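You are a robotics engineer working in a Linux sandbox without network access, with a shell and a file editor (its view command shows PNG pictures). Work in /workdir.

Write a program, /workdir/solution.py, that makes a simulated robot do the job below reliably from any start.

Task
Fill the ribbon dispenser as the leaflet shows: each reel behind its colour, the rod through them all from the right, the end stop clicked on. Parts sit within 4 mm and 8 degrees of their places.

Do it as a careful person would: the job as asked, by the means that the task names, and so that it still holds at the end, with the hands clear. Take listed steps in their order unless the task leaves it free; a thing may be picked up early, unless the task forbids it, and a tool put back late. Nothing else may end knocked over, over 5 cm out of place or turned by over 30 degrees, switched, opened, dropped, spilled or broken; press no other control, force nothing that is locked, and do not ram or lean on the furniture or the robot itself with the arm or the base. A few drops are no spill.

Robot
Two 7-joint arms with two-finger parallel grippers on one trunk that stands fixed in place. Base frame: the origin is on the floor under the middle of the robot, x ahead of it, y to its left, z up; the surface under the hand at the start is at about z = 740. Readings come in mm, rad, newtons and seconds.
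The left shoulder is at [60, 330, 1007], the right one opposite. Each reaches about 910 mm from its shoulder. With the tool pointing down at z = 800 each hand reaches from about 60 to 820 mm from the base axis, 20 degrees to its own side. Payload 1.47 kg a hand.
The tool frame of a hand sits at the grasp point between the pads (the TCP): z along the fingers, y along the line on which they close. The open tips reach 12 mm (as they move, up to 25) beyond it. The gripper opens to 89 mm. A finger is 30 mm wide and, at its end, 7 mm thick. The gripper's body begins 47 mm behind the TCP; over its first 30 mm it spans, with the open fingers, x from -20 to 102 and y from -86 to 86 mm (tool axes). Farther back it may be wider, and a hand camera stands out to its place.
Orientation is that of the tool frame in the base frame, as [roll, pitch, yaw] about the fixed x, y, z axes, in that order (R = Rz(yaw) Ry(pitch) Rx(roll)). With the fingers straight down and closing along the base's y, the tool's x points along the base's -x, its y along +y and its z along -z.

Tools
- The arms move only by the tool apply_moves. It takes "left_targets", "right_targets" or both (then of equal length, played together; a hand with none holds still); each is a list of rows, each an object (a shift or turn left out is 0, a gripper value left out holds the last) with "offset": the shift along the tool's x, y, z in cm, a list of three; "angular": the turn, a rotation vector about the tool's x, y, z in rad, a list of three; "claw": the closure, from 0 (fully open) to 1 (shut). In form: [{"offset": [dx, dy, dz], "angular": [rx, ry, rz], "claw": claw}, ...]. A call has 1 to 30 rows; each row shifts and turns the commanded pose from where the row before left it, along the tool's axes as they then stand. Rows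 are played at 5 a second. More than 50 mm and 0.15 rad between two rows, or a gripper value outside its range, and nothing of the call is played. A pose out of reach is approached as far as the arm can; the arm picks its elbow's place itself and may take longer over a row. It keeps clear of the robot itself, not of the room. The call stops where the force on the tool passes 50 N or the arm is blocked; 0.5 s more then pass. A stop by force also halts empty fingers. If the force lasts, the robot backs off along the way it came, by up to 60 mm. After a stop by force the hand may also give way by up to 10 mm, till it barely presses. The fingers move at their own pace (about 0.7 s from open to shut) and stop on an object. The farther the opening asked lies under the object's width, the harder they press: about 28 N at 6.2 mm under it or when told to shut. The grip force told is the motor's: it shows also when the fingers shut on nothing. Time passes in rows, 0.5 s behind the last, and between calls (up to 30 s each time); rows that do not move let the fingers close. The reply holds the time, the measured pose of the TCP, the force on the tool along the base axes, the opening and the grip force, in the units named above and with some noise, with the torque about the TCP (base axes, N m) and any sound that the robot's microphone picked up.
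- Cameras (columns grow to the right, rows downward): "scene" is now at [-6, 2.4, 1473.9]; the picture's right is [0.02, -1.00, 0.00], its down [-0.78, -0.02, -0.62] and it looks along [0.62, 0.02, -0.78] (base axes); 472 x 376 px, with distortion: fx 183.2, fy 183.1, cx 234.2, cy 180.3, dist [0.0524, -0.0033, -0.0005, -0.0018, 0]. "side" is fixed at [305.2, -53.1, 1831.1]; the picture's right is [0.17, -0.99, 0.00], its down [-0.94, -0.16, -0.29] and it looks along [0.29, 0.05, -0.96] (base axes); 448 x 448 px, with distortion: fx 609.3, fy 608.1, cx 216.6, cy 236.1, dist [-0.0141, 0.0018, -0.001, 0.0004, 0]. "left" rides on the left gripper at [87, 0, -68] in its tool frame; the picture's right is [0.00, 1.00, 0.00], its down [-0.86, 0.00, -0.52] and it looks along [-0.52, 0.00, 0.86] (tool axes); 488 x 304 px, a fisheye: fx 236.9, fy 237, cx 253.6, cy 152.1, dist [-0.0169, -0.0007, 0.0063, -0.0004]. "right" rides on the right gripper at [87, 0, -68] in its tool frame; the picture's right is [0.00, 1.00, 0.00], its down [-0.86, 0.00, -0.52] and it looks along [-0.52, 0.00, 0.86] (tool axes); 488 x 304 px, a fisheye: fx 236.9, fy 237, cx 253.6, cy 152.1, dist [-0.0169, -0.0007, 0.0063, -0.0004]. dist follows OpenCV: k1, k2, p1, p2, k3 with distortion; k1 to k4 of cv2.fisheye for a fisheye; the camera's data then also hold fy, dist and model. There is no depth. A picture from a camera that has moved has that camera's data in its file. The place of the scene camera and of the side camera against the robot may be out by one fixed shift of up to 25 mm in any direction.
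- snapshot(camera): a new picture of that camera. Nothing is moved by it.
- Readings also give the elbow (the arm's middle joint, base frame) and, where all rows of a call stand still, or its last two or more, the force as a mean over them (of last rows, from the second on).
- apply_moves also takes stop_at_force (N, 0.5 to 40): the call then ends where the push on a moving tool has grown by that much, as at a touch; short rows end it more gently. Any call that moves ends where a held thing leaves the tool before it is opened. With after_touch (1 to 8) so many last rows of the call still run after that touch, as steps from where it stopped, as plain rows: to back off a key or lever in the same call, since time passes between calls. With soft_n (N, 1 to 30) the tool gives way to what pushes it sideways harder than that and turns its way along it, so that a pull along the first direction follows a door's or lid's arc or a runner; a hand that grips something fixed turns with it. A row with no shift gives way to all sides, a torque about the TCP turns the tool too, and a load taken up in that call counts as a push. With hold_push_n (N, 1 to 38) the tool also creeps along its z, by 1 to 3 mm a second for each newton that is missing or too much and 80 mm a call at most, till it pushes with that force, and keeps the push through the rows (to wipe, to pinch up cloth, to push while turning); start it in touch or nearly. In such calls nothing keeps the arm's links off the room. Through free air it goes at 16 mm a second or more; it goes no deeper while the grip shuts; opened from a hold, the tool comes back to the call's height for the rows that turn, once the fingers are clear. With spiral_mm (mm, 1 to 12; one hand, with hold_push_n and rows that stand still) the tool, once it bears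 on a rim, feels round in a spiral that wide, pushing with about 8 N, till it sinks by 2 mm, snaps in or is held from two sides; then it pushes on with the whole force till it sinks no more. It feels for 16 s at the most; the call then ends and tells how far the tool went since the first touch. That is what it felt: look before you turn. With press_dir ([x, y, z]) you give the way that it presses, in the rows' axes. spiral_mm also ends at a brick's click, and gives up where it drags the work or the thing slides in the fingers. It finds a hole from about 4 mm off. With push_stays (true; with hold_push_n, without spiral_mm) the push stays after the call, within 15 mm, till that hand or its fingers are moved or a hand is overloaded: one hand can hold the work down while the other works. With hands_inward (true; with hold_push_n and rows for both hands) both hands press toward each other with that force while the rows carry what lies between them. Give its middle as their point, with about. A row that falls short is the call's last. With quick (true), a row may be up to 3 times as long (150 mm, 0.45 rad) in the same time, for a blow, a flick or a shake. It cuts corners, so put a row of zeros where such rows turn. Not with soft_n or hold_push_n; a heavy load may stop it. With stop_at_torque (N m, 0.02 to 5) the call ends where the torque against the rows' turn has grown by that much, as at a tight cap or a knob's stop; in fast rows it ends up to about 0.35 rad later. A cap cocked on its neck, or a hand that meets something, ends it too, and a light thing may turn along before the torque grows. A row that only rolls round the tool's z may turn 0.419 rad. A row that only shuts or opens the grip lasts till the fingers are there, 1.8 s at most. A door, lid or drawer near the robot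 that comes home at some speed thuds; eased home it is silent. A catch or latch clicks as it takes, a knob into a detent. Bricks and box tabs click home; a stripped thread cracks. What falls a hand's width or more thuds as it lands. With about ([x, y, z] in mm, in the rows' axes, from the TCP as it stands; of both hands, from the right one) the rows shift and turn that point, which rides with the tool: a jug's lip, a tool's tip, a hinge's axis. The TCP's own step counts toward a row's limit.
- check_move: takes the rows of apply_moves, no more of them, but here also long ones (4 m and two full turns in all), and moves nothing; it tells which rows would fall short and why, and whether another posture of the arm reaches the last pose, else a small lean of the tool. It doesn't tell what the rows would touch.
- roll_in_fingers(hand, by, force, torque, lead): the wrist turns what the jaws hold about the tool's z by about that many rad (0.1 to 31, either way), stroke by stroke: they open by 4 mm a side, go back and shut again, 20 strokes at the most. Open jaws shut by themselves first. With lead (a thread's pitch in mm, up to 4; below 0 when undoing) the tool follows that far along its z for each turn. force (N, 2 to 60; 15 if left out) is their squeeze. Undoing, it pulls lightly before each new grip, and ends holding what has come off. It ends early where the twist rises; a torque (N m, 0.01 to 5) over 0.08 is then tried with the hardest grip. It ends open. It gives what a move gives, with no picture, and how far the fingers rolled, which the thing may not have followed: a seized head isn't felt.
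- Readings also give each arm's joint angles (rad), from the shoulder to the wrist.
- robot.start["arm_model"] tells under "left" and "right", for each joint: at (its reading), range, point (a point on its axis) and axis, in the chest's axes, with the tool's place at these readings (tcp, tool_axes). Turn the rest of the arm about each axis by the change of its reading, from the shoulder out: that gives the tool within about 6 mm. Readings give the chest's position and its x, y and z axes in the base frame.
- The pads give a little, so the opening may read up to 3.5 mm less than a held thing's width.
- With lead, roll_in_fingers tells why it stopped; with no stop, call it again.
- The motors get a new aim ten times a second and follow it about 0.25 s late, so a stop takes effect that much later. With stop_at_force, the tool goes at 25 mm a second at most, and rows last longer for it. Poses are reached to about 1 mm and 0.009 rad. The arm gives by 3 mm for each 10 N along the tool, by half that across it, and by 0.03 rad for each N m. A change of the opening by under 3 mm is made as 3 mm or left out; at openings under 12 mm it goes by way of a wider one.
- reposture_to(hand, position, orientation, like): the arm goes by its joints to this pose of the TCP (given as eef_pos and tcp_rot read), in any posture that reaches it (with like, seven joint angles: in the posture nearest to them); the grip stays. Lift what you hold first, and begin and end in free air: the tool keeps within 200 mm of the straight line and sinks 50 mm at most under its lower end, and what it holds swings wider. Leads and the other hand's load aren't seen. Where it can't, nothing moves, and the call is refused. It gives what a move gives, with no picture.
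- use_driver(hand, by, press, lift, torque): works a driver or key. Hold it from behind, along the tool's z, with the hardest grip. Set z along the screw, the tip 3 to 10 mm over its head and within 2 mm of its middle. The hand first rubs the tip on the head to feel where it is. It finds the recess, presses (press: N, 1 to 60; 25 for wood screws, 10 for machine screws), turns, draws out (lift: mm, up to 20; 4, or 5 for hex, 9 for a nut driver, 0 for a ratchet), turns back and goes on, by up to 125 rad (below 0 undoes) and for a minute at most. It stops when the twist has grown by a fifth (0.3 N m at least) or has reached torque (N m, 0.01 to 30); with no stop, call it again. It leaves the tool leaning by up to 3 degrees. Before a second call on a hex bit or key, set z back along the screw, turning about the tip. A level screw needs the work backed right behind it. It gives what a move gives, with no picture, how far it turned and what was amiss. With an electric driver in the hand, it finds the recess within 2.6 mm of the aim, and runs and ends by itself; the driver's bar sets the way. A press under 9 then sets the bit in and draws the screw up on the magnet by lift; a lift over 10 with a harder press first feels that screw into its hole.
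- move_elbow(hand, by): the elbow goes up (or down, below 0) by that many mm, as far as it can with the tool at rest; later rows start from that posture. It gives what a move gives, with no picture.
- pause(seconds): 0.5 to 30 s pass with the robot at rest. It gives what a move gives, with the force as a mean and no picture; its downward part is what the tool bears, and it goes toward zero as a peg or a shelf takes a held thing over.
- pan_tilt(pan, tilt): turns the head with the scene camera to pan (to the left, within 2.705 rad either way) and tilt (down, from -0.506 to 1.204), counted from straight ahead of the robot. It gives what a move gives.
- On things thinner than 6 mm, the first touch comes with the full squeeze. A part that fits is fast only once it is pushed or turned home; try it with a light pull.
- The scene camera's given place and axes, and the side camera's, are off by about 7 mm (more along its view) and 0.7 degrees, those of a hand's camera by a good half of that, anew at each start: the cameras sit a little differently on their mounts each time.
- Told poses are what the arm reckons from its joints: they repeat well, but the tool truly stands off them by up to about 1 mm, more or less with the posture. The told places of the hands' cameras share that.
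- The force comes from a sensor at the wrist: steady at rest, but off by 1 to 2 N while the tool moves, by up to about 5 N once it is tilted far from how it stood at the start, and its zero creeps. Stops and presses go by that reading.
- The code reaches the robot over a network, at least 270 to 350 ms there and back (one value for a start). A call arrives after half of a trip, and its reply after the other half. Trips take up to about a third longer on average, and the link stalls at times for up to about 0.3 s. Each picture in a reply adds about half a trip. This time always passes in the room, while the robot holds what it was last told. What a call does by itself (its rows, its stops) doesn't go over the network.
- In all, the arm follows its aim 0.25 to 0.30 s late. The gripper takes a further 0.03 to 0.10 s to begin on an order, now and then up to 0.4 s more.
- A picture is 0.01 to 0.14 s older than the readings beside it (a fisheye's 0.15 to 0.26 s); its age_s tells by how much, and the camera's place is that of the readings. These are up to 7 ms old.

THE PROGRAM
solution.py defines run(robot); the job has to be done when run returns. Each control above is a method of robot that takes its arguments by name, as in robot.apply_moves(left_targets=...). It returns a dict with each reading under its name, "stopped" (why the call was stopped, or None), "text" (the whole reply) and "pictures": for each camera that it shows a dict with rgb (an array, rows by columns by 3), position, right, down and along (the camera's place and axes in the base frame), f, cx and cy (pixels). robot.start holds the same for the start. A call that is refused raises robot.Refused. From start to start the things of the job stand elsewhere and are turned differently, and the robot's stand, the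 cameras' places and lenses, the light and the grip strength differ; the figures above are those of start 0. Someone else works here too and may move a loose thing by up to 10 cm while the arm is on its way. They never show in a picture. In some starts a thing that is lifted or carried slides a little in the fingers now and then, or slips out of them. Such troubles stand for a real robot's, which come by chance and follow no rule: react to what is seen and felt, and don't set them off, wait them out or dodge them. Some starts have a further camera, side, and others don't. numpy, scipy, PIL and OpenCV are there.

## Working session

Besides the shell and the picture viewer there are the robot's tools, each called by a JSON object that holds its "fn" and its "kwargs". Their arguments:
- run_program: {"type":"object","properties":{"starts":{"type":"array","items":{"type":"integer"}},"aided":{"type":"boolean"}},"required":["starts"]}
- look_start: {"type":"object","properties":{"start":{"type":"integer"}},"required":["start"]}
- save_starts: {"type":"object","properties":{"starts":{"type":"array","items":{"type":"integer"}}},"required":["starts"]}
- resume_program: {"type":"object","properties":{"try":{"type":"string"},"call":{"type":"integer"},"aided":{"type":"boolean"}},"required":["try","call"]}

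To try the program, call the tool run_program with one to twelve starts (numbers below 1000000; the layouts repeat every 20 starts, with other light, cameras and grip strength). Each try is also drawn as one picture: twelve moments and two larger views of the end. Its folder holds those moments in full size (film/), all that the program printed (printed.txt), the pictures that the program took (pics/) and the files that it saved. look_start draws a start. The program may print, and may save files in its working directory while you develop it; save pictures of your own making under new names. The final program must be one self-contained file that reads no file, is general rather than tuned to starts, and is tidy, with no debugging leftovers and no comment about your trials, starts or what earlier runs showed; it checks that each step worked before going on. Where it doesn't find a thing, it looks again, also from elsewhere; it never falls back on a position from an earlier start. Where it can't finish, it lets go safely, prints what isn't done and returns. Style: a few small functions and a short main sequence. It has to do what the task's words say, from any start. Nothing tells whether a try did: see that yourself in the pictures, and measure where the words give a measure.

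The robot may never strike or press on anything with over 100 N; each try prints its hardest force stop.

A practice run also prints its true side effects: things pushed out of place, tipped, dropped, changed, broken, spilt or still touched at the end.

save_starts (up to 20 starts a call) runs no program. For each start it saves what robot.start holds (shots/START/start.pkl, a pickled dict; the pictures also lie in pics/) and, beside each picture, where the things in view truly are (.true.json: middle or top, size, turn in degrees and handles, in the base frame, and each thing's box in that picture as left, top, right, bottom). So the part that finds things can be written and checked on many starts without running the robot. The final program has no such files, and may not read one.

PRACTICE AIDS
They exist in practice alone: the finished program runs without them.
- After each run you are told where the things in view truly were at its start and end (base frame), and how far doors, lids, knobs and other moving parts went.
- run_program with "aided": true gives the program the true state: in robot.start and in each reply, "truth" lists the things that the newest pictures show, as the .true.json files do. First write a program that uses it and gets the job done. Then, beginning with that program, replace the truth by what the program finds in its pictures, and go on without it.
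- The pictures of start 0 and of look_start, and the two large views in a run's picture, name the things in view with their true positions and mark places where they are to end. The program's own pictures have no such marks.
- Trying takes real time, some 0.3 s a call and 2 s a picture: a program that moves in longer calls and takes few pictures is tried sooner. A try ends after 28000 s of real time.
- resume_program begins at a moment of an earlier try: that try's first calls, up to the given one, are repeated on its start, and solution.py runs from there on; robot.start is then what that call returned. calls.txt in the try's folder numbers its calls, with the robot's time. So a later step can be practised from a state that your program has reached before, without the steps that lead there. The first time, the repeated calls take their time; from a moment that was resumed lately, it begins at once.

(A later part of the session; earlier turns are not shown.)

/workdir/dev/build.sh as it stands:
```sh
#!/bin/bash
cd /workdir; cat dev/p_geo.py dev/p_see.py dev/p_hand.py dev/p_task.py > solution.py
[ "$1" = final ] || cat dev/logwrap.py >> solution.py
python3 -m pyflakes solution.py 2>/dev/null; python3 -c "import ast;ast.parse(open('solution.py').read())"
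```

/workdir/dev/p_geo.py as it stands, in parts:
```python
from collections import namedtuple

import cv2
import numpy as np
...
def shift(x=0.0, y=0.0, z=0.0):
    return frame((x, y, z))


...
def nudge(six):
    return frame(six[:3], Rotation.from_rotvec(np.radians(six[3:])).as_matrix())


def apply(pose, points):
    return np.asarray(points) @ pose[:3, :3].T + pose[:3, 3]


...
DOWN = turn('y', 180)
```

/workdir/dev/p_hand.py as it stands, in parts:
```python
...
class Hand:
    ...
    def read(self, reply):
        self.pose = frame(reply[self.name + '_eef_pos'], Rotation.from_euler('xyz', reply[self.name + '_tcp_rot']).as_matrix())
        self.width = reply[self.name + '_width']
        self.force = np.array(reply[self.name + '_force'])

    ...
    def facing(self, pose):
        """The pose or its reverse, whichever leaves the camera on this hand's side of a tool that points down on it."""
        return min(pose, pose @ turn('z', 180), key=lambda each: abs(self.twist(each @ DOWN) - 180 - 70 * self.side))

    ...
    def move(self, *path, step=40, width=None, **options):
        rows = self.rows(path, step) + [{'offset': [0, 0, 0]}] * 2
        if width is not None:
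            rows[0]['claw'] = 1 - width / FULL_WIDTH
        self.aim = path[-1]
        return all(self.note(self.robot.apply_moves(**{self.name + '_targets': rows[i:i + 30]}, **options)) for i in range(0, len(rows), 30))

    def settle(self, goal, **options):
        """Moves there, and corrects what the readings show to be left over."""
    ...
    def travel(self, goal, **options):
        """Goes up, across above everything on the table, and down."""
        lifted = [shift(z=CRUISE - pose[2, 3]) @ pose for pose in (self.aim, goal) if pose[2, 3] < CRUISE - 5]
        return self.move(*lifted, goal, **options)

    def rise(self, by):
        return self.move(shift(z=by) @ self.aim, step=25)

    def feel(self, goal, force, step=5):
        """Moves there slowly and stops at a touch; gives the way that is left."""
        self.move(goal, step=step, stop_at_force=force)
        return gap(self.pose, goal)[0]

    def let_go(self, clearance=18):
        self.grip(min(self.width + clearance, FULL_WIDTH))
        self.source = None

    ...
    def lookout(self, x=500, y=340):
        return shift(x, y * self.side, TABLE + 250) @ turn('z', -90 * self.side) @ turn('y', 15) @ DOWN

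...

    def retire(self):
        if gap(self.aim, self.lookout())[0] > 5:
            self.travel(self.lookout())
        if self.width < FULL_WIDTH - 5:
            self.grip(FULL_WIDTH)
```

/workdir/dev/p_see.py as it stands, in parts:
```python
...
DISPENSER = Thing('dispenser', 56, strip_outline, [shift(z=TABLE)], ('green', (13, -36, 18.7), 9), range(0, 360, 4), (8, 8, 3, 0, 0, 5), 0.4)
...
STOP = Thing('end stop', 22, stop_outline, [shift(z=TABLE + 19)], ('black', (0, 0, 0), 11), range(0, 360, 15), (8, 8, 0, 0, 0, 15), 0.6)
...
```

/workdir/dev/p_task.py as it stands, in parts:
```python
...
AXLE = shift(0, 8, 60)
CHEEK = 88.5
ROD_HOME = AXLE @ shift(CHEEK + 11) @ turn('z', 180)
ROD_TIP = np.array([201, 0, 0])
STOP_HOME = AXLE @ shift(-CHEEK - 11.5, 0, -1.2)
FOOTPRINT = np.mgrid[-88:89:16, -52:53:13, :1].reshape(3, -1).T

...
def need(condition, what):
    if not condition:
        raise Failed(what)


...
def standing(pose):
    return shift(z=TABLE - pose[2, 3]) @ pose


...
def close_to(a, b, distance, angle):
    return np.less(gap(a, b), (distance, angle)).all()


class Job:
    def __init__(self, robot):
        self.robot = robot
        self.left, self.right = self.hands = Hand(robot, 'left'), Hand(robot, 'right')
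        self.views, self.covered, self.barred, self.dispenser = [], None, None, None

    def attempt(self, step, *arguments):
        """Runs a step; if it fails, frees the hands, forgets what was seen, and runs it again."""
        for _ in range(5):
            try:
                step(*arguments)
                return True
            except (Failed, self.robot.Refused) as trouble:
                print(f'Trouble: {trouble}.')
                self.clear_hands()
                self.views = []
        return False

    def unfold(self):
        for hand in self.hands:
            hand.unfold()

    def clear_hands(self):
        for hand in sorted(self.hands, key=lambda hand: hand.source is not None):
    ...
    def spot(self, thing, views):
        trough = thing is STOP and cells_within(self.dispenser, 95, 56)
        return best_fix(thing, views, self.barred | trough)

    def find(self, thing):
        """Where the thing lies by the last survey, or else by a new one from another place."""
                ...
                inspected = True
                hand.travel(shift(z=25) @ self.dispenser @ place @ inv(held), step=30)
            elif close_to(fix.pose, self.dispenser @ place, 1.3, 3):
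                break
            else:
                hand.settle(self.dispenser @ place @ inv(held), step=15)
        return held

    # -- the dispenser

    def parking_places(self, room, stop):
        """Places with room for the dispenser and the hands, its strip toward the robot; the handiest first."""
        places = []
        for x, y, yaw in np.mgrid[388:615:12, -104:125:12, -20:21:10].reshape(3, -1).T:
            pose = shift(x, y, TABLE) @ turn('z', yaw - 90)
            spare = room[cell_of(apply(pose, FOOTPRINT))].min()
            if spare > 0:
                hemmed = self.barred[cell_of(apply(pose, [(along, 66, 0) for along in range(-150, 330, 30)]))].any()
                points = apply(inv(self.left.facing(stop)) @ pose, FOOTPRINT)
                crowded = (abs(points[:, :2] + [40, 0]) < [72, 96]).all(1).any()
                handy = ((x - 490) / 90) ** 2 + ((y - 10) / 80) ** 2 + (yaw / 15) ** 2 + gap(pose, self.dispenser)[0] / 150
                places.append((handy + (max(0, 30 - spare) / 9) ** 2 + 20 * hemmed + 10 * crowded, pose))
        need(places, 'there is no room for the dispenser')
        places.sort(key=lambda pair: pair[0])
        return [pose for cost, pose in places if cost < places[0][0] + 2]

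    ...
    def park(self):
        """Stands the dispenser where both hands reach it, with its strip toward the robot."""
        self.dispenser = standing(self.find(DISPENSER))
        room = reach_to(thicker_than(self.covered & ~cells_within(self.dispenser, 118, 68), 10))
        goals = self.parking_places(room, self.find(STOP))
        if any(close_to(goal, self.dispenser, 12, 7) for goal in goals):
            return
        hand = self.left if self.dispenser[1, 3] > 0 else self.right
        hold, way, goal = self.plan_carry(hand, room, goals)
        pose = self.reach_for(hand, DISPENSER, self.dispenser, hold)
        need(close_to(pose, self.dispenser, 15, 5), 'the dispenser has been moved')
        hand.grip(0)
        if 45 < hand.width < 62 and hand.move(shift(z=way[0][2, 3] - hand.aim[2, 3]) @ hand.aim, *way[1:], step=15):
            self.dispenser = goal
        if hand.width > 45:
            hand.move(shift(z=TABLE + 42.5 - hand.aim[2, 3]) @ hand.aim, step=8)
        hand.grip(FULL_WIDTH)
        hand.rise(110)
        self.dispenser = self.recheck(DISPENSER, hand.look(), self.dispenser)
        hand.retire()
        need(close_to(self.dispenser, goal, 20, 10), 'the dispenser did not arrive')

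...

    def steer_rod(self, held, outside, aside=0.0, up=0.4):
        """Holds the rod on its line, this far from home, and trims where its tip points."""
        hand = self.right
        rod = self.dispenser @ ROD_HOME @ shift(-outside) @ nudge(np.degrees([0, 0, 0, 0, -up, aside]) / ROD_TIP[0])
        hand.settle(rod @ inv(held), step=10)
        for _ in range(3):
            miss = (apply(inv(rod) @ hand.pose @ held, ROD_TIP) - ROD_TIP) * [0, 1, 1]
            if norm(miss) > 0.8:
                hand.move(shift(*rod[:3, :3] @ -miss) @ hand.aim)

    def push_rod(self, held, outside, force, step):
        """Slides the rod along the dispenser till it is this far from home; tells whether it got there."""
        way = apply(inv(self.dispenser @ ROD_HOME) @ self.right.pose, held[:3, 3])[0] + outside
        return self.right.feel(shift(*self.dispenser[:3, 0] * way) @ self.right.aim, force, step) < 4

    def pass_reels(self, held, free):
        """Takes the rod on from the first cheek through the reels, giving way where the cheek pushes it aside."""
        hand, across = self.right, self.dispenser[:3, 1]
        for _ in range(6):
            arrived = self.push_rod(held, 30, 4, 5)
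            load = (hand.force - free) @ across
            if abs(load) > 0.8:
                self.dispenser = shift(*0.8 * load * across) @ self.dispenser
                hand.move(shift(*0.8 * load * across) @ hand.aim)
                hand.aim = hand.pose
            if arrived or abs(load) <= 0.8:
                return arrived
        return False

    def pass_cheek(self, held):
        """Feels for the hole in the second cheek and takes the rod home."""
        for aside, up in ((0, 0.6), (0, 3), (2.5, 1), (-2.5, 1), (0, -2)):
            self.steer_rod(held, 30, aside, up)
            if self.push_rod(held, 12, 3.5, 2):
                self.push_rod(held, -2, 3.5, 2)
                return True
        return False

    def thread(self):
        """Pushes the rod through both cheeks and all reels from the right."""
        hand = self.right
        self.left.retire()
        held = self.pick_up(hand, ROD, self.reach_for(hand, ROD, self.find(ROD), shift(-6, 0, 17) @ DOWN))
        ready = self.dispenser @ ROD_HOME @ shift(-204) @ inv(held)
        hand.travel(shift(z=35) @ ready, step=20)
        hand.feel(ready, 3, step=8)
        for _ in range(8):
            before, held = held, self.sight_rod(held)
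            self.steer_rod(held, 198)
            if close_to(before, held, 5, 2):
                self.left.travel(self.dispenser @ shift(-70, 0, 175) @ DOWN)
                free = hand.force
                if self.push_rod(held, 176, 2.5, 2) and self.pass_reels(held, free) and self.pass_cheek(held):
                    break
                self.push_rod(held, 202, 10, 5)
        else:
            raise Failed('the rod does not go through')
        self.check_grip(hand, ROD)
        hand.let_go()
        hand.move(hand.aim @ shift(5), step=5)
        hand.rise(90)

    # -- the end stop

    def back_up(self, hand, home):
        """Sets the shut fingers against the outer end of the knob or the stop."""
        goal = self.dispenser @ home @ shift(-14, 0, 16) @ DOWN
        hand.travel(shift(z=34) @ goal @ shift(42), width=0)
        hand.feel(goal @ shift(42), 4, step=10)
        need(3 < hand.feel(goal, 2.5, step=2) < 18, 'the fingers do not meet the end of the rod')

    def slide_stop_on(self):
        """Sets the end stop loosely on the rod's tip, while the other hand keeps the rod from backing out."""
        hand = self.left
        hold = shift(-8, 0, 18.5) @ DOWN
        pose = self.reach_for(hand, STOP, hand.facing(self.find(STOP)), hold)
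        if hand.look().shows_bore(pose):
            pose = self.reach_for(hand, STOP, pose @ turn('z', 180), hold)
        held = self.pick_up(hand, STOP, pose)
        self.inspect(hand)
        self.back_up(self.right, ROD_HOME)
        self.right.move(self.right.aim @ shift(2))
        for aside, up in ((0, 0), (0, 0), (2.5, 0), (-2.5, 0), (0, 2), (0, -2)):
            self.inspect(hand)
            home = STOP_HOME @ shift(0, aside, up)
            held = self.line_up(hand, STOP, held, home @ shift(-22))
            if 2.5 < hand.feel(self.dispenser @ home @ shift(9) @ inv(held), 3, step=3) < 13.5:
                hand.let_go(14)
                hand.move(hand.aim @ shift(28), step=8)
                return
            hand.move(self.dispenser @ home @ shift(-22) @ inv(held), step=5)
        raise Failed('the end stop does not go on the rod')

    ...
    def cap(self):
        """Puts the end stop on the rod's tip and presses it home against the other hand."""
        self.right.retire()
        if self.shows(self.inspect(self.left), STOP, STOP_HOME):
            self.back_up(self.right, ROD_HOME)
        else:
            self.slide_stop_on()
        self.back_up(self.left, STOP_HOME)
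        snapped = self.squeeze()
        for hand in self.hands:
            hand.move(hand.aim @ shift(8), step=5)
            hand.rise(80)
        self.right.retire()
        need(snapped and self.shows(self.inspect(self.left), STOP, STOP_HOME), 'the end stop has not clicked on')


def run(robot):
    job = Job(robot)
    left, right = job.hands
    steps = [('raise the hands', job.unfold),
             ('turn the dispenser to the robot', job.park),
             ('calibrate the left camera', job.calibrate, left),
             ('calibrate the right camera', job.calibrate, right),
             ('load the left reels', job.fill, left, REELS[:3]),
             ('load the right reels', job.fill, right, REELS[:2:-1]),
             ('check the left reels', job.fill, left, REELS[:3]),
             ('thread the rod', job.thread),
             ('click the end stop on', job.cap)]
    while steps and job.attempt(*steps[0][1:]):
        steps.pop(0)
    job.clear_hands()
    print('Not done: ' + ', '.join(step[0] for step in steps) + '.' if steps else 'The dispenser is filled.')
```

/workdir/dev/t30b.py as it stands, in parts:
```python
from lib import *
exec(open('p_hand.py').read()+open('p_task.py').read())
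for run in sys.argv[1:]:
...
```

```bash
cd /workdir; sed -n '/>> pick_up right rod/,/>> cap/p' runs/014_start12/trace.txt | grep -v "apply l\|snap left\|fit rod.*/[0-9]$" | sed -e "s/{'stop_at_force': /{/; s/the push on the tool has changed by as much as asked.*//; s/ w=.*g=[0-9.]*//" | cut -c1-130 | head -190
```

```text
>> pick_up right rod
#227 t=425.9 apply r[1] p=[420.5, -312.9, 784.9] F=[-0.2, 0.3, -0.3]  
   ~ dispenser rod [468.0, -224.0, 878.0] -28.0
#228 t=428.3 apply r[7] p=[419.5, -312.5, 895.5] F=[0.1, 0.1, -1.7]  
   ~ dispenser rod [612.0, -203.0, 835.0] 1.0
#229 t=432.2 apply r[15] p=[615.2, -303.5, 852.0] F=[-0.2, 0.4, -1.6]  
   ~ dispenser rod [612.0, -203.0, 800.0] 1.0
#230 t=434.8 apply r[7] p=[615.2, -303.1, 817.3] F=[0.0, 0.0, -1.8] {3} 
>> sight_rod
    fit dispenser (597.8 4.5 739.7 | 0.00 0.00 -88.37) 0.93/52
    fit dispenser (598.2 4.5 740.0 | 0.00 0.00 -88.28) 0.87/96
    fit rod (615.6 -296.6 801.3 | -0.30 -0.26 91.37) 0.78/210
    fit rod (615.6 -296.7 801.3 | -0.30 -0.26 91.37) 0.78/210
    fit rod (615.6 -296.7 801.3 | -0.29 -0.27 91.38) 0.79/212
    fit rod (615.6 -296.7 801.3 | -0.31 -0.26 91.37) 0.78/208
    fit rod (615.6 -296.6 801.3 | -0.32 -0.27 91.38) 0.78/210
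>> steer_rod
   ~ dispenser rod [613.0, -199.0, 798.0] 3.0
#235 t=444.1 apply r[3] p=[616.6, -299.4, 815.7] F=[0.0, 0.0, -1.7]  
#236 t=445.5 apply r[3] p=[615.0, -298.4, 816.4] F=[0.0, 0.0, -1.6]  
>> push_rod
   ~ dispenser rod [611.0, -178.0, 799.0] 1.0
#238 t=451.5 apply r[13] p=[614.6, -278.2, 816.6] F=[-0.5, -0.2, -2.0] {2.5} 
>> pass_reels
>> push_rod
   ~ dispenser rod [607.0, -60.0, 800.0] -2.0
#239 t=457.6 apply r[30] p=[610.7, -159.5, 816.3] F=[-1.2, -0.2, -0.2] {4} stopped in row 26 (right hand): the force on the tool c
#240 t=459.1 apply r[3] p=[610.7, -159.5, 816.4] F=[-0.6, -0.7, -0.5]  
>> push_rod
   ~ dispenser rod [606.0, -31.0, 800.0] -2.0
#241 t=461.5 apply r[8] p=[609.7, -131.4, 816.5] F=[-0.1, -0.3, -0.3] {4} 
>> pass_cheek
>> steer_rod
#242 t=463.0 apply r[3] p=[608.8, -131.6, 816.1] F=[0.1, -0.4, -0.6]  
#243 t=464.5 apply r[3] p=[610.2, -131.3, 816.2] F=[-1.0, -0.1, 0.1]  
>> push_rod
   ~ dispenser rod [605.0, -21.0, 800.0] -2.0
#244 t=467.0 apply r[12] p=[609.4, -121.1, 816.7] F=[-0.3, 0.9, 0.2] {3.5} stopped in row 8 (right hand): the force on the tool ch
>> steer_rod
   ~ dispenser rod [606.0, -31.0, 800.0] -5.0
#245 t=468.7 apply r[4] p=[610.0, -131.5, 816.1] F=[-1.1, 0.3, 1.5]  
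#246 t=470.1 apply r[3] p=[609.3, -132.3, 815.8] F=[-0.2, 0.7, 2.4]  
#247 t=471.6 apply r[3] p=[608.9, -132.4, 815.8] F=[1.5, 0.7, 2.3]  
#248 t=473.1 apply r[3] p=[608.8, -132.5, 815.7] F=[1.5, 0.3, 3.6]  
>> push_rod
#249 t=474.7 apply r[12] p=[608.2, -130.1, 815.9] F=[1.7, 1.9, 0.9] {3.5} stopped in row 4 (right hand): the force on the tool cha
>> steer_rod
#250 t=476.2 apply r[3] p=[609.1, -130.7, 816.0] F=[0.8, 1.7, 3.8]  
#251 t=477.7 apply r[3] p=[609.3, -130.8, 815.9] F=[-0.7, 0.7, 5.9]  
   ~ red satin reel [599.0, 70.0, 802.0] 17.0
#252 t=479.3 apply r[3] p=[609.8, -130.9, 815.2] F=[-3.3, -0.5, 7.9]  
   ~ pink satin reel [600.0, 44.0, 806.0] 24.0
   ~ yellow satin reel [601.0, 19.0, 804.0] 48.0
   ~ red satin reel [598.0, 69.0, 808.0] 29.0
   ~ green satin reel [603.0, -7.0, 802.0] 49.0
#253 t=480.8 apply r[3] p=[610.3, -130.9, 813.3] F=[-3.7, -0.6, 7.9]  
>> push_rod
   ~ dispenser rod [605.0, -31.0, 804.0] -27.0
#254 t=482.3 apply r[11] p=[610.9, -130.5, 812.0] F=[-1.3, 0.6, 3.2] {3.5} stopped in row 4 (right hand): the force on the tool ch
>> steer_rod
   ~ pink satin reel [605.0, 42.0, 807.0] 27.0
   ~ yellow satin reel [605.0, 16.0, 805.0] 56.0
   ~ red satin reel [604.0, 68.0, 809.0] 28.0
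   ~ green satin reel [606.0, -10.0, 803.0] 67.0
   ~ blue satin reel [607.0, -36.0, 800.0] 141.0
#255 t=483.8 apply r[3] p=[609.3, -131.9, 812.7] F=[-2.7, 0.2, -2.3]  
   ~ pink satin reel [605.0, 43.0, 800.0] 10.0
   ~ yellow satin reel [605.0, 17.0, 799.0] 16.0
   ~ red satin reel [604.0, 70.0, 800.0] 11.0
   ~ green satin reel [606.0, -8.0, 799.0] 11.0
#256 t=485.4 apply r[3] p=[609.6, -131.2, 816.1] F=[-2.8, -0.4, -2.8]  
#257 t=486.9 apply r[3] p=[609.6, -131.2, 816.6] F=[-2.8, -0.7, -3.0]  
>> push_rod
   ~ blue satin reel [606.0, -32.0, 798.0] 32.0
   ~ dispenser rod [607.0, -24.0, 801.0] -1.0
#258 t=488.8 apply r[12] p=[609.7, -124.2, 817.7] F=[-0.8, -0.2, -3.0] {3.5} stopped in row 6 (right hand): the force on the tool 
>> steer_rod
   ~ dispenser rod [607.0, -31.0, 799.0] 1.0
#259 t=490.3 apply r[3] p=[610.6, -130.3, 816.2] F=[-0.4, 0.1, -1.4]  
#260 t=491.8 apply r[3] p=[609.4, -131.5, 817.0] F=[0.2, 0.7, 0.4]  
#261 t=493.3 apply r[3] p=[609.6, -131.6, 816.8] F=[0.8, 0.1, 1.9]  
#262 t=494.9 apply r[3] p=[609.8, -131.4, 816.6] F=[-0.5, -1.9, 4.7]  
#263 t=496.5 apply r[3] p=[609.8, -131.4, 816.6] F=[-0.5, -1.0, 4.5]  
#264 t=498.0 apply r[3] p=[610.4, -130.8, 815.5] F=[-2.9, -2.0, 7.3]  
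>> push_rod
#265 t=499.5 apply r[11] p=[610.3, -128.4, 815.5] F=[0.1, 1.3, 1.2] {3.5} stopped in row 4 (right hand): the force on the tool cha
>> push_rod
   ~ dispenser rod [612.0, -180.0, 799.0] -3.0
#266 t=506.5 apply r[30] p=[616.3, -279.7, 814.3] F=[0.2, -0.1, -1.4] {10} 
   ~ dispenser rod [613.0, -204.0, 799.0] -3.0
#267 t=508.8 apply r[7] p=[617.3, -304.1, 814.0] F=[0.0, 0.5, -1.2] {10} 
>> sight_rod
    fit dispenser (598.4 4.3 739.6 | 0.00 0.00 -88.12) 1.00/55
    fit dispenser (598.7 4.4 740.0 | 0.00 0.00 -88.01) 1.00/110
    fit rod (617.7 -298.4 799.0 | -0.32 -1.03 92.03) 0.74/198
    fit rod (617.7 -298.4 799.0 | -0.32 -1.05 92.01) 0.74/197
    fit rod (617.7 -298.4 799.0 | -0.32 -1.07 92.01) 0.73/196
    fit rod (617.7 -298.4 798.9 | -0.33 -1.07 92.02) 0.73/196
    fit rod (617.7 -298.4 799.0 | -0.33 -1.06 92.01) 0.73/195
>> steer_rod
   ~ dispenser rod [613.0, -200.0, 797.0] 1.0
#272 t=516.5 apply r[3] p=[617.3, -299.8, 813.6] F=[0.0, 0.3, -1.7]  
#273 t=518.0 apply r[3] p=[617.5, -297.8, 815.2] F=[-0.1, 0.0, -1.3]  
#274 t=519.5 apply r[3] p=[615.2, -298.3, 814.8] F=[-0.3, 0.2, -1.5]  
>> push_rod
   ~ dispenser rod [612.0, -177.0, 799.0] 1.0
#276 t=525.7 apply r[14] p=[615.3, -276.3, 815.7] F=[-0.4, -0.5, -0.7] {2.5} 
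>> pass_reels
>> push_rod
   ~ pink satin reel [604.0, 49.0, 802.0] -35.0
   ~ dispenser rod [607.0, -44.0, 800.0] -8.0
#277 t=532.3 apply r[30] p=[611.1, -143.3, 814.7] F=[-0.5, -1.4, 0.1] {4} stopped in row 29 (right hand): the force on the tool ch
>> push_rod
   ~ pink satin reel [603.0, 45.0, 798.0] 2.0
   ~ dispenser rod [612.0, -195.0, 798.0] -6.0
#278 t=539.2 apply r[30] p=[615.3, -294.0, 812.8] F=[-0.6, 0.3, -1.7] {10} 
   ~ dispenser rod [612.0, -204.0, 797.0] -6.0
#279 t=540.9 apply r[4] p=[615.7, -303.8, 812.0] F=[-0.5, 0.3, -1.4] {10} 
>> sight_rod
    fit dispenser (598.4 4.4 739.7 | 0.00 0.00 -88.13) 0.93/51
    fit dispenser (598.8 4.5 740.0 | 0.00 0.00 -87.93) 0.87/96
    fit rod (616.2 -298.2 797.4 | 0.21 -1.50 91.67) 0.74/196
    fit rod (616.2 -298.1 797.3 | 0.21 -1.53 91.69) 0.73/195
    fit rod (616.2 -298.2 797.4 | 0.21 -1.49 91.66) 0.74/196
    fit rod (616.2 -298.2 797.4 | 0.20 -1.50 91.65) 0.73/195
    fit rod (616.2 -298.2 797.3 | 0.20 -1.52 91.68) 0.74/196
>> steer_rod
   ~ dispenser rod [611.0, -200.0, 796.0] 2.0
#284 t=548.4 apply r[3] p=[615.8, -299.5, 812.7] F=[-0.1, 0.1, -1.3]  
#285 t=549.9 apply r[3] p=[617.1, -297.6, 814.6] F=[-0.3, 0.2, -1.4]  
>> push_rod
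   ~ dispenser rod [613.0, -189.0, 797.0] 2.0
#287 t=554.8 apply r[13] p=[616.9, -288.2, 814.4] F=[-0.3, 0.0, -1.7] {2.5} stopped in row 8 (right hand): the force on the tool c
>> push_rod
   ~ dispenser rod [613.0, -203.0, 797.0] 2.0
#288 t=556.8 apply r[5] p=[617.3, -301.6, 814.2] F=[-0.1, 0.3, -1.4] {10} 
>> sight_rod
    fit dispenser (598.6 4.6 740.0 | 0.00 0.00 -88.08) 0.93/51
    fit dispenser (598.9 4.5 740.0 | 0.00 0.00 -88.08) 0.95/104
    fit rod (617.3 -296.3 799.2 | 0.21 0.03 92.02) 0.77/202
    fit rod (617.3 -296.4 799.3 | 0.20 0.08 92.00) 0.77/201
    fit rod (617.3 -296.3 799.3 | 0.21 0.05 92.02) 0.77/199
    fit rod (617.3 -296.4 799.3 | 0.20 0.05 92.01) 0.78/204
    fit rod (617.3 -296.4 799.3 | 0.19 0.07 92.01) 0.77/201
>> steer_rod
   ~ dispenser rod [613.0, -199.0, 798.0] 1.0
#293 t=564.4 apply r[3] p=[616.0, -297.6, 815.5] F=[-0.6, 0.4, -1.5]  
#294 t=566.0 apply r[3] p=[615.2, -298.1, 814.0] F=[-0.4, 0.3, -1.2]  
>> push_rod
   ~ dispenser rod [611.0, -177.0, 798.0] -3.0
#296 t=572.1 apply r[14] p=[614.9, -275.9, 814.1] F=[-0.6, -0.4, -0.7] {2.5} 
>> pass_reels
>> push_rod
   ~ dispenser rod [607.0, -31.0, 800.0] -6.0
#297 t=579.0 apply r[30] p=[610.4, -129.6, 815.7] F=[-0.3, -1.1, 0.8] {4} 
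#298 t=580.3 apply r[2] p=[610.4, -129.6, 815.7] F=[-0.1, -1.1, 0.7] {4} 
>> pass_cheek
>> steer_rod
#299 t=581.8 apply r[3] p=[610.8, -129.2, 815.7] F=[-2.0, -2.0, 1.2]  
#300 t=583.3 apply r[3] p=[610.4, -130.0, 815.5] F=[-0.2, 0.5, -0.5]  
#301 t=584.8 apply r[3] p=[610.6, -130.1, 815.1] F=[-0.6, -0.4, 2.2]  
#302 t=586.4 apply r[3] p=[610.6, -130.1, 815.0] F=[-1.1, -1.1, 4.4]  
#303 t=587.9 apply r[3] p=[610.7, -130.1, 814.8] F=[-2.1, -1.8, 6.3]  
>> push_rod
#304 t=589.7 apply r[12] p=[610.1, -126.8, 815.0] F=[-0.4, -0.1, 1.1] {3.5} stopped in row 5 (right hand): the force on the tool c
>> steer_rod
   ~ pink satin reel [604.0, 42.0, 802.0] 17.0
#305 t=591.2 apply r[3] p=[610.4, -130.3, 814.4] F=[-0.4, 0.4, -0.2]  
>> push_rod
#306 t=592.5 apply r[12] p=[610.8, -130.1, 814.4] F=[-0.9, 0.1, 0.3] {3.5} stopped in row 2 (right hand): the force on the tool ch
>> steer_rod
#307 t=593.9 apply r[3] p=[610.8, -130.4, 815.0] F=[0.0, 0.2, -1.0]  
#308 t=595.4 apply r[3] p=[609.9, -130.3, 814.8] F=[0.1, 0.1, -0.5]  
>> push_rod
   ~ pink satin reel [602.0, 46.0, 800.0] 5.0
   ~ dispenser rod [605.0, -24.0, 801.0] -8.0
#309 t=597.4 apply r[12] p=[609.9, -123.1, 815.3] F=[-0.1, -0.7, 0.2] {3.5} stopped in row 6 (right hand): the force on the tool c
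>> steer_rod
   ~ pink satin reel [605.0, 43.0, 801.0] 14.0
   ~ dispenser rod [607.0, -31.0, 801.0] -10.0
#310 t=598.9 apply r[3] p=[610.5, -130.2, 814.9] F=[-0.5, -0.2, -0.1]  
#311 t=600.5 apply r[3] p=[610.7, -129.9, 814.8] F=[-2.8, -0.2, 0.8]  
#312 t=601.9 apply r[3] p=[610.9, -129.9, 814.6] F=[-5.8, -1.6, 2.9]  
#313 t=603.5 apply r[3] p=[612.7, -129.7, 814.3] F=[-9.5, -2.9, 5.6]  
>> push_rod
   ~ red satin reel [605.0, 68.0, 804.0] 19.0
   ~ blue satin reel [609.0, -35.0, 799.0] 10.0
#314 t=605.0 apply r[11] p=[614.1, -129.7, 814.2] F=[-3.5, -1.1, 2.7] {3.5} stopped in row 3 (right hand): the force on the tool c
>> steer_rod
#315 t=606.5 apply r[3] p=[613.3, -129.4, 814.7] F=[-0.5, -1.1, 3.1]  
```

```bash
cd /workdir/dev; cp p_task.py old_task_014.py; cat > edit.py <<'EOF'
def sub(fn, pairs):
    s=open(fn).read()
    for p in pairs:
        if len(p)==3:
            a,z,b=p; assert s.count(a)==1,(fn,a,s.count(a)); i=s.index(a); j=s.index(z,i); s=s[:i]+b+s[j:]
        else:
            a,b=p; assert s.count(a)==1,(fn,a,s.count(a)); s=s.replace(a,b)
    open(fn,'w').write(s)
EOF
python3 - <<'EOF'
from edit import sub
sub('p_task.py',[
("STOP_HOME = AXLE @ shift(-CHEEK - 11.5, 0, -1.2)\n","STOP_HOME = AXLE @ shift(-CHEEK - 11.5, 0, -1.2)\n"),
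("    def steer_rod(","    def push_rod(",'''    def steer_rod(self, held):
        """Holds the rod on its line with the tip just outside the first cheek."""
        hand, rod = self.right, self.dispenser @ ROD_HOME @ shift(-198)
        hand.settle(rod @ inv(held), step=10)
        for _ in range(3):
            miss = (apply(inv(rod) @ hand.pose @ held, ROD_TIP) - ROD_TIP) * [0, 1, 1]
            if norm(miss) > 0.8:
                hand.move(shift(*rod[:3, :3] @ -miss) @ hand.aim)

'''),
("    def pass_reels(","    def thread(",'''    def pass_cheek(self, held):
        """Takes the rod home through the second cheek, swivelling it in the first one till the tip finds the hole."""
        hand, pivot = self.right, self.dispenser @ AXLE @ shift(CHEEK - 6)
        for up, aside in ((0, 0), (1.1, 0), (0, 1.1), (0, -1.1), (-1.1, 0)):
            swivel = pivot @ nudge([0, 0, 0, 0, up, aside]) @ inv(pivot)
            hand.move(swivel @ hand.aim)
            if self.push_rod(held, 12, 9, 2):
                self.push_rod(held, -2, 6, 2)
                return True
            self.push_rod(held, 30, 9, 3)
            hand.move(inv(swivel) @ hand.aim)
        return False

'''),
("""            self.steer_rod(held, 198)
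            if close_to(before, held, 5, 2):
                self.left.travel(self.dispenser @ shift(-70, 0, 175) @ DOWN)
                free = hand.force
                if self.push_rod(held, 176, 2.5, 2) and self.pass_reels(held, free) and self.pass_cheek(held):
                    break
                self.push_rod(held, 202, 10, 5)
""","""            self.steer_rod(held)
            if close_to(before, held, 5, 2):
                self.back_up(self.left, AXLE @ shift(11 - CHEEK), 26)
                through = self.push_rod(held, 176, 5, 2) and self.push_rod(held, 30, 9, 4) and self.pass_cheek(held)
                self.left.back_off()
                if through:
                    break
                self.push_rod(held, 202, 10, 5)
"""),
("""        hand.let_go()
        hand.move(hand.aim @ shift(5), step=5)
        hand.rise(90)
""","""        hand.let_go()
        hand.back_off()
"""),
("    def back_up(","    def slide_stop_on(",""),
("    # -- the dispenser\n",'''    def back_up(self, hand, home, width=0):
        """Sets the fingers against the outer face of a part of the dispenser, 11 mm from the given place."""
        goal = self.dispenser @ home @ shift(-14, 0, 16) @ DOWN
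        hand.travel(shift(z=34) @ goal @ shift(42), width=width)
        hand.feel(goal @ shift(42), 4, step=10)
        need(3 < hand.feel(goal, 2.5, step=2) < 18, 'the fingers do not meet the end of the dispenser')

    # -- the dispenser
'''),
("""            hand.move(hand.aim @ shift(8), step=5)
            hand.rise(80)
""","""            hand.back_off()
"""),
("self.views, self.covered, self.barred, self.dispenser = [], None, None, None","self.views = []\n        self.covered = self.barred = self.dispenser = self.parked = None"),
("""                step(*arguments)
""","""                self.park()
                step(*arguments)
"""),
("""    def unfold(self):
        for hand in self.hands:
            hand.unfold()

""",""),
("""                points = apply(inv(self.left.facing(stop)) @ pose, FOOTPRINT)
                crowded = (abs(points[:, :2] + [40, 0]) < [72, 96]).all(1).any()
""","""                crowded = stop is not None and (abs(apply(inv(self.left.facing(stop)) @ pose, FOOTPRINT)[:, :2] + [40, 0]) < [72, 96]).all(1).any()
"""),
('''toward the robot."""
        self.dispenser = standing(self.find(DISPENSER))
''','''toward the robot, unless it still stands there."""
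        if self.parked is not None and close_to(self.dispenser, self.parked, 30, 15):
            return
        self.views = []
        self.dispenser = standing(self.find(DISPENSER))
'''),
("""        goals = self.parking_places(room, self.find(STOP))
        if any(close_to(goal, self.dispenser, 12, 7) for goal in goals):
            return
        hand =""","""        goals = self.parking_places(room, self.spot(STOP, self.views))
        if not any(close_to(goal, self.dispenser, 12, 7) for goal in goals):
            self.carry(room, goals)
        self.parked = self.dispenser

    def carry(self, room, goals):
        hand ="""),
("""    steps = [('raise the hands', job.unfold),
             ('turn the dispenser to the robot', job.park),
             ('calibrate""","""    steps = [('calibrate"""),
("        self.views = []\n        self.covered = self.barred","        self.views = []\n        self.covered = self.barred"),
])
sub('p_hand.py',[
("    def feel(self",'''    def back_off(self):
        """Leaves an end of the dispenser: a little toward the camera's side, then up."""
        self.move(self.aim @ shift(7), step=5)
        self.rise(85)

    def feel(self'''),
])
EOF
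sed -n '/def attempt/,/def survey/p;/^def run/,$p' p_task.py
```

```text
    def attempt(self, step, *arguments):
        """Runs a step; if it fails, frees the hands, forgets what was seen, and runs it again."""
        for _ in range(5):
            try:
                self.park()
                step(*arguments)
                return True
            except (Failed, self.robot.Refused) as trouble:
                print(f'Trouble: {trouble}.')
                self.clear_hands()
                self.views = []
        return False

    def clear_hands(self):
        for hand in sorted(self.hands, key=lambda hand: hand.source is not None):
            hand.put_back()
            hand.retire()

    # -- finding and taking things

    def survey(self, x):
def run(robot):
    job = Job(robot)
    left, right = job.hands
    steps = [('calibrate the left camera', job.calibrate, left),
             ('calibrate the right camera', job.calibrate, right),
             ('load the left reels', job.fill, left, REELS[:3]),
             ('load the right reels', job.fill, right, REELS[:2:-1]),
             ('check the left reels', job.fill, left, REELS[:3]),
             ('thread the rod', job.thread),
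             ('click the end stop on', job.cap)]
    while steps and job.attempt(*steps[0][1:]):
        steps.pop(0)
    job.clear_hands()
    print('Not done: ' + ', '.join(step[0] for step in steps) + '.' if steps else 'The dispenser is filled.')
```

```bash
cd /workdir/dev; python3 - <<'EOF'
from edit import sub
sub('p_hand.py',[
("    def unfold(self):","    def retire(",'''    def unfold(self):
        """Takes a posture from which the table is in reach, if the arm finds a way there."""
        pose = self.lookout()
        with suppress(self.robot.Refused):
            self.read(self.robot.reposture_to(hand=self.name, position=pose[:3, 3].tolist(), like=[0.2, 0, -0.1, 1.9, 0.25, 1.2, 1.57],
                                              orientation=Rotation.from_matrix(pose[:3, :3]).as_euler('xyz').tolist()))
        self.aim = self.pose

''')])
sub('p_geo.py',[("from collections import namedtuple\n","from collections import namedtuple\nfrom contextlib import suppress\n")])
sub('p_task.py',[("    left, right = job.hands\n","    left, right = job.hands\n    left.unfold()\n    right.unfold()\n")])
EOF
./build.sh
```

```text
(no output)
```

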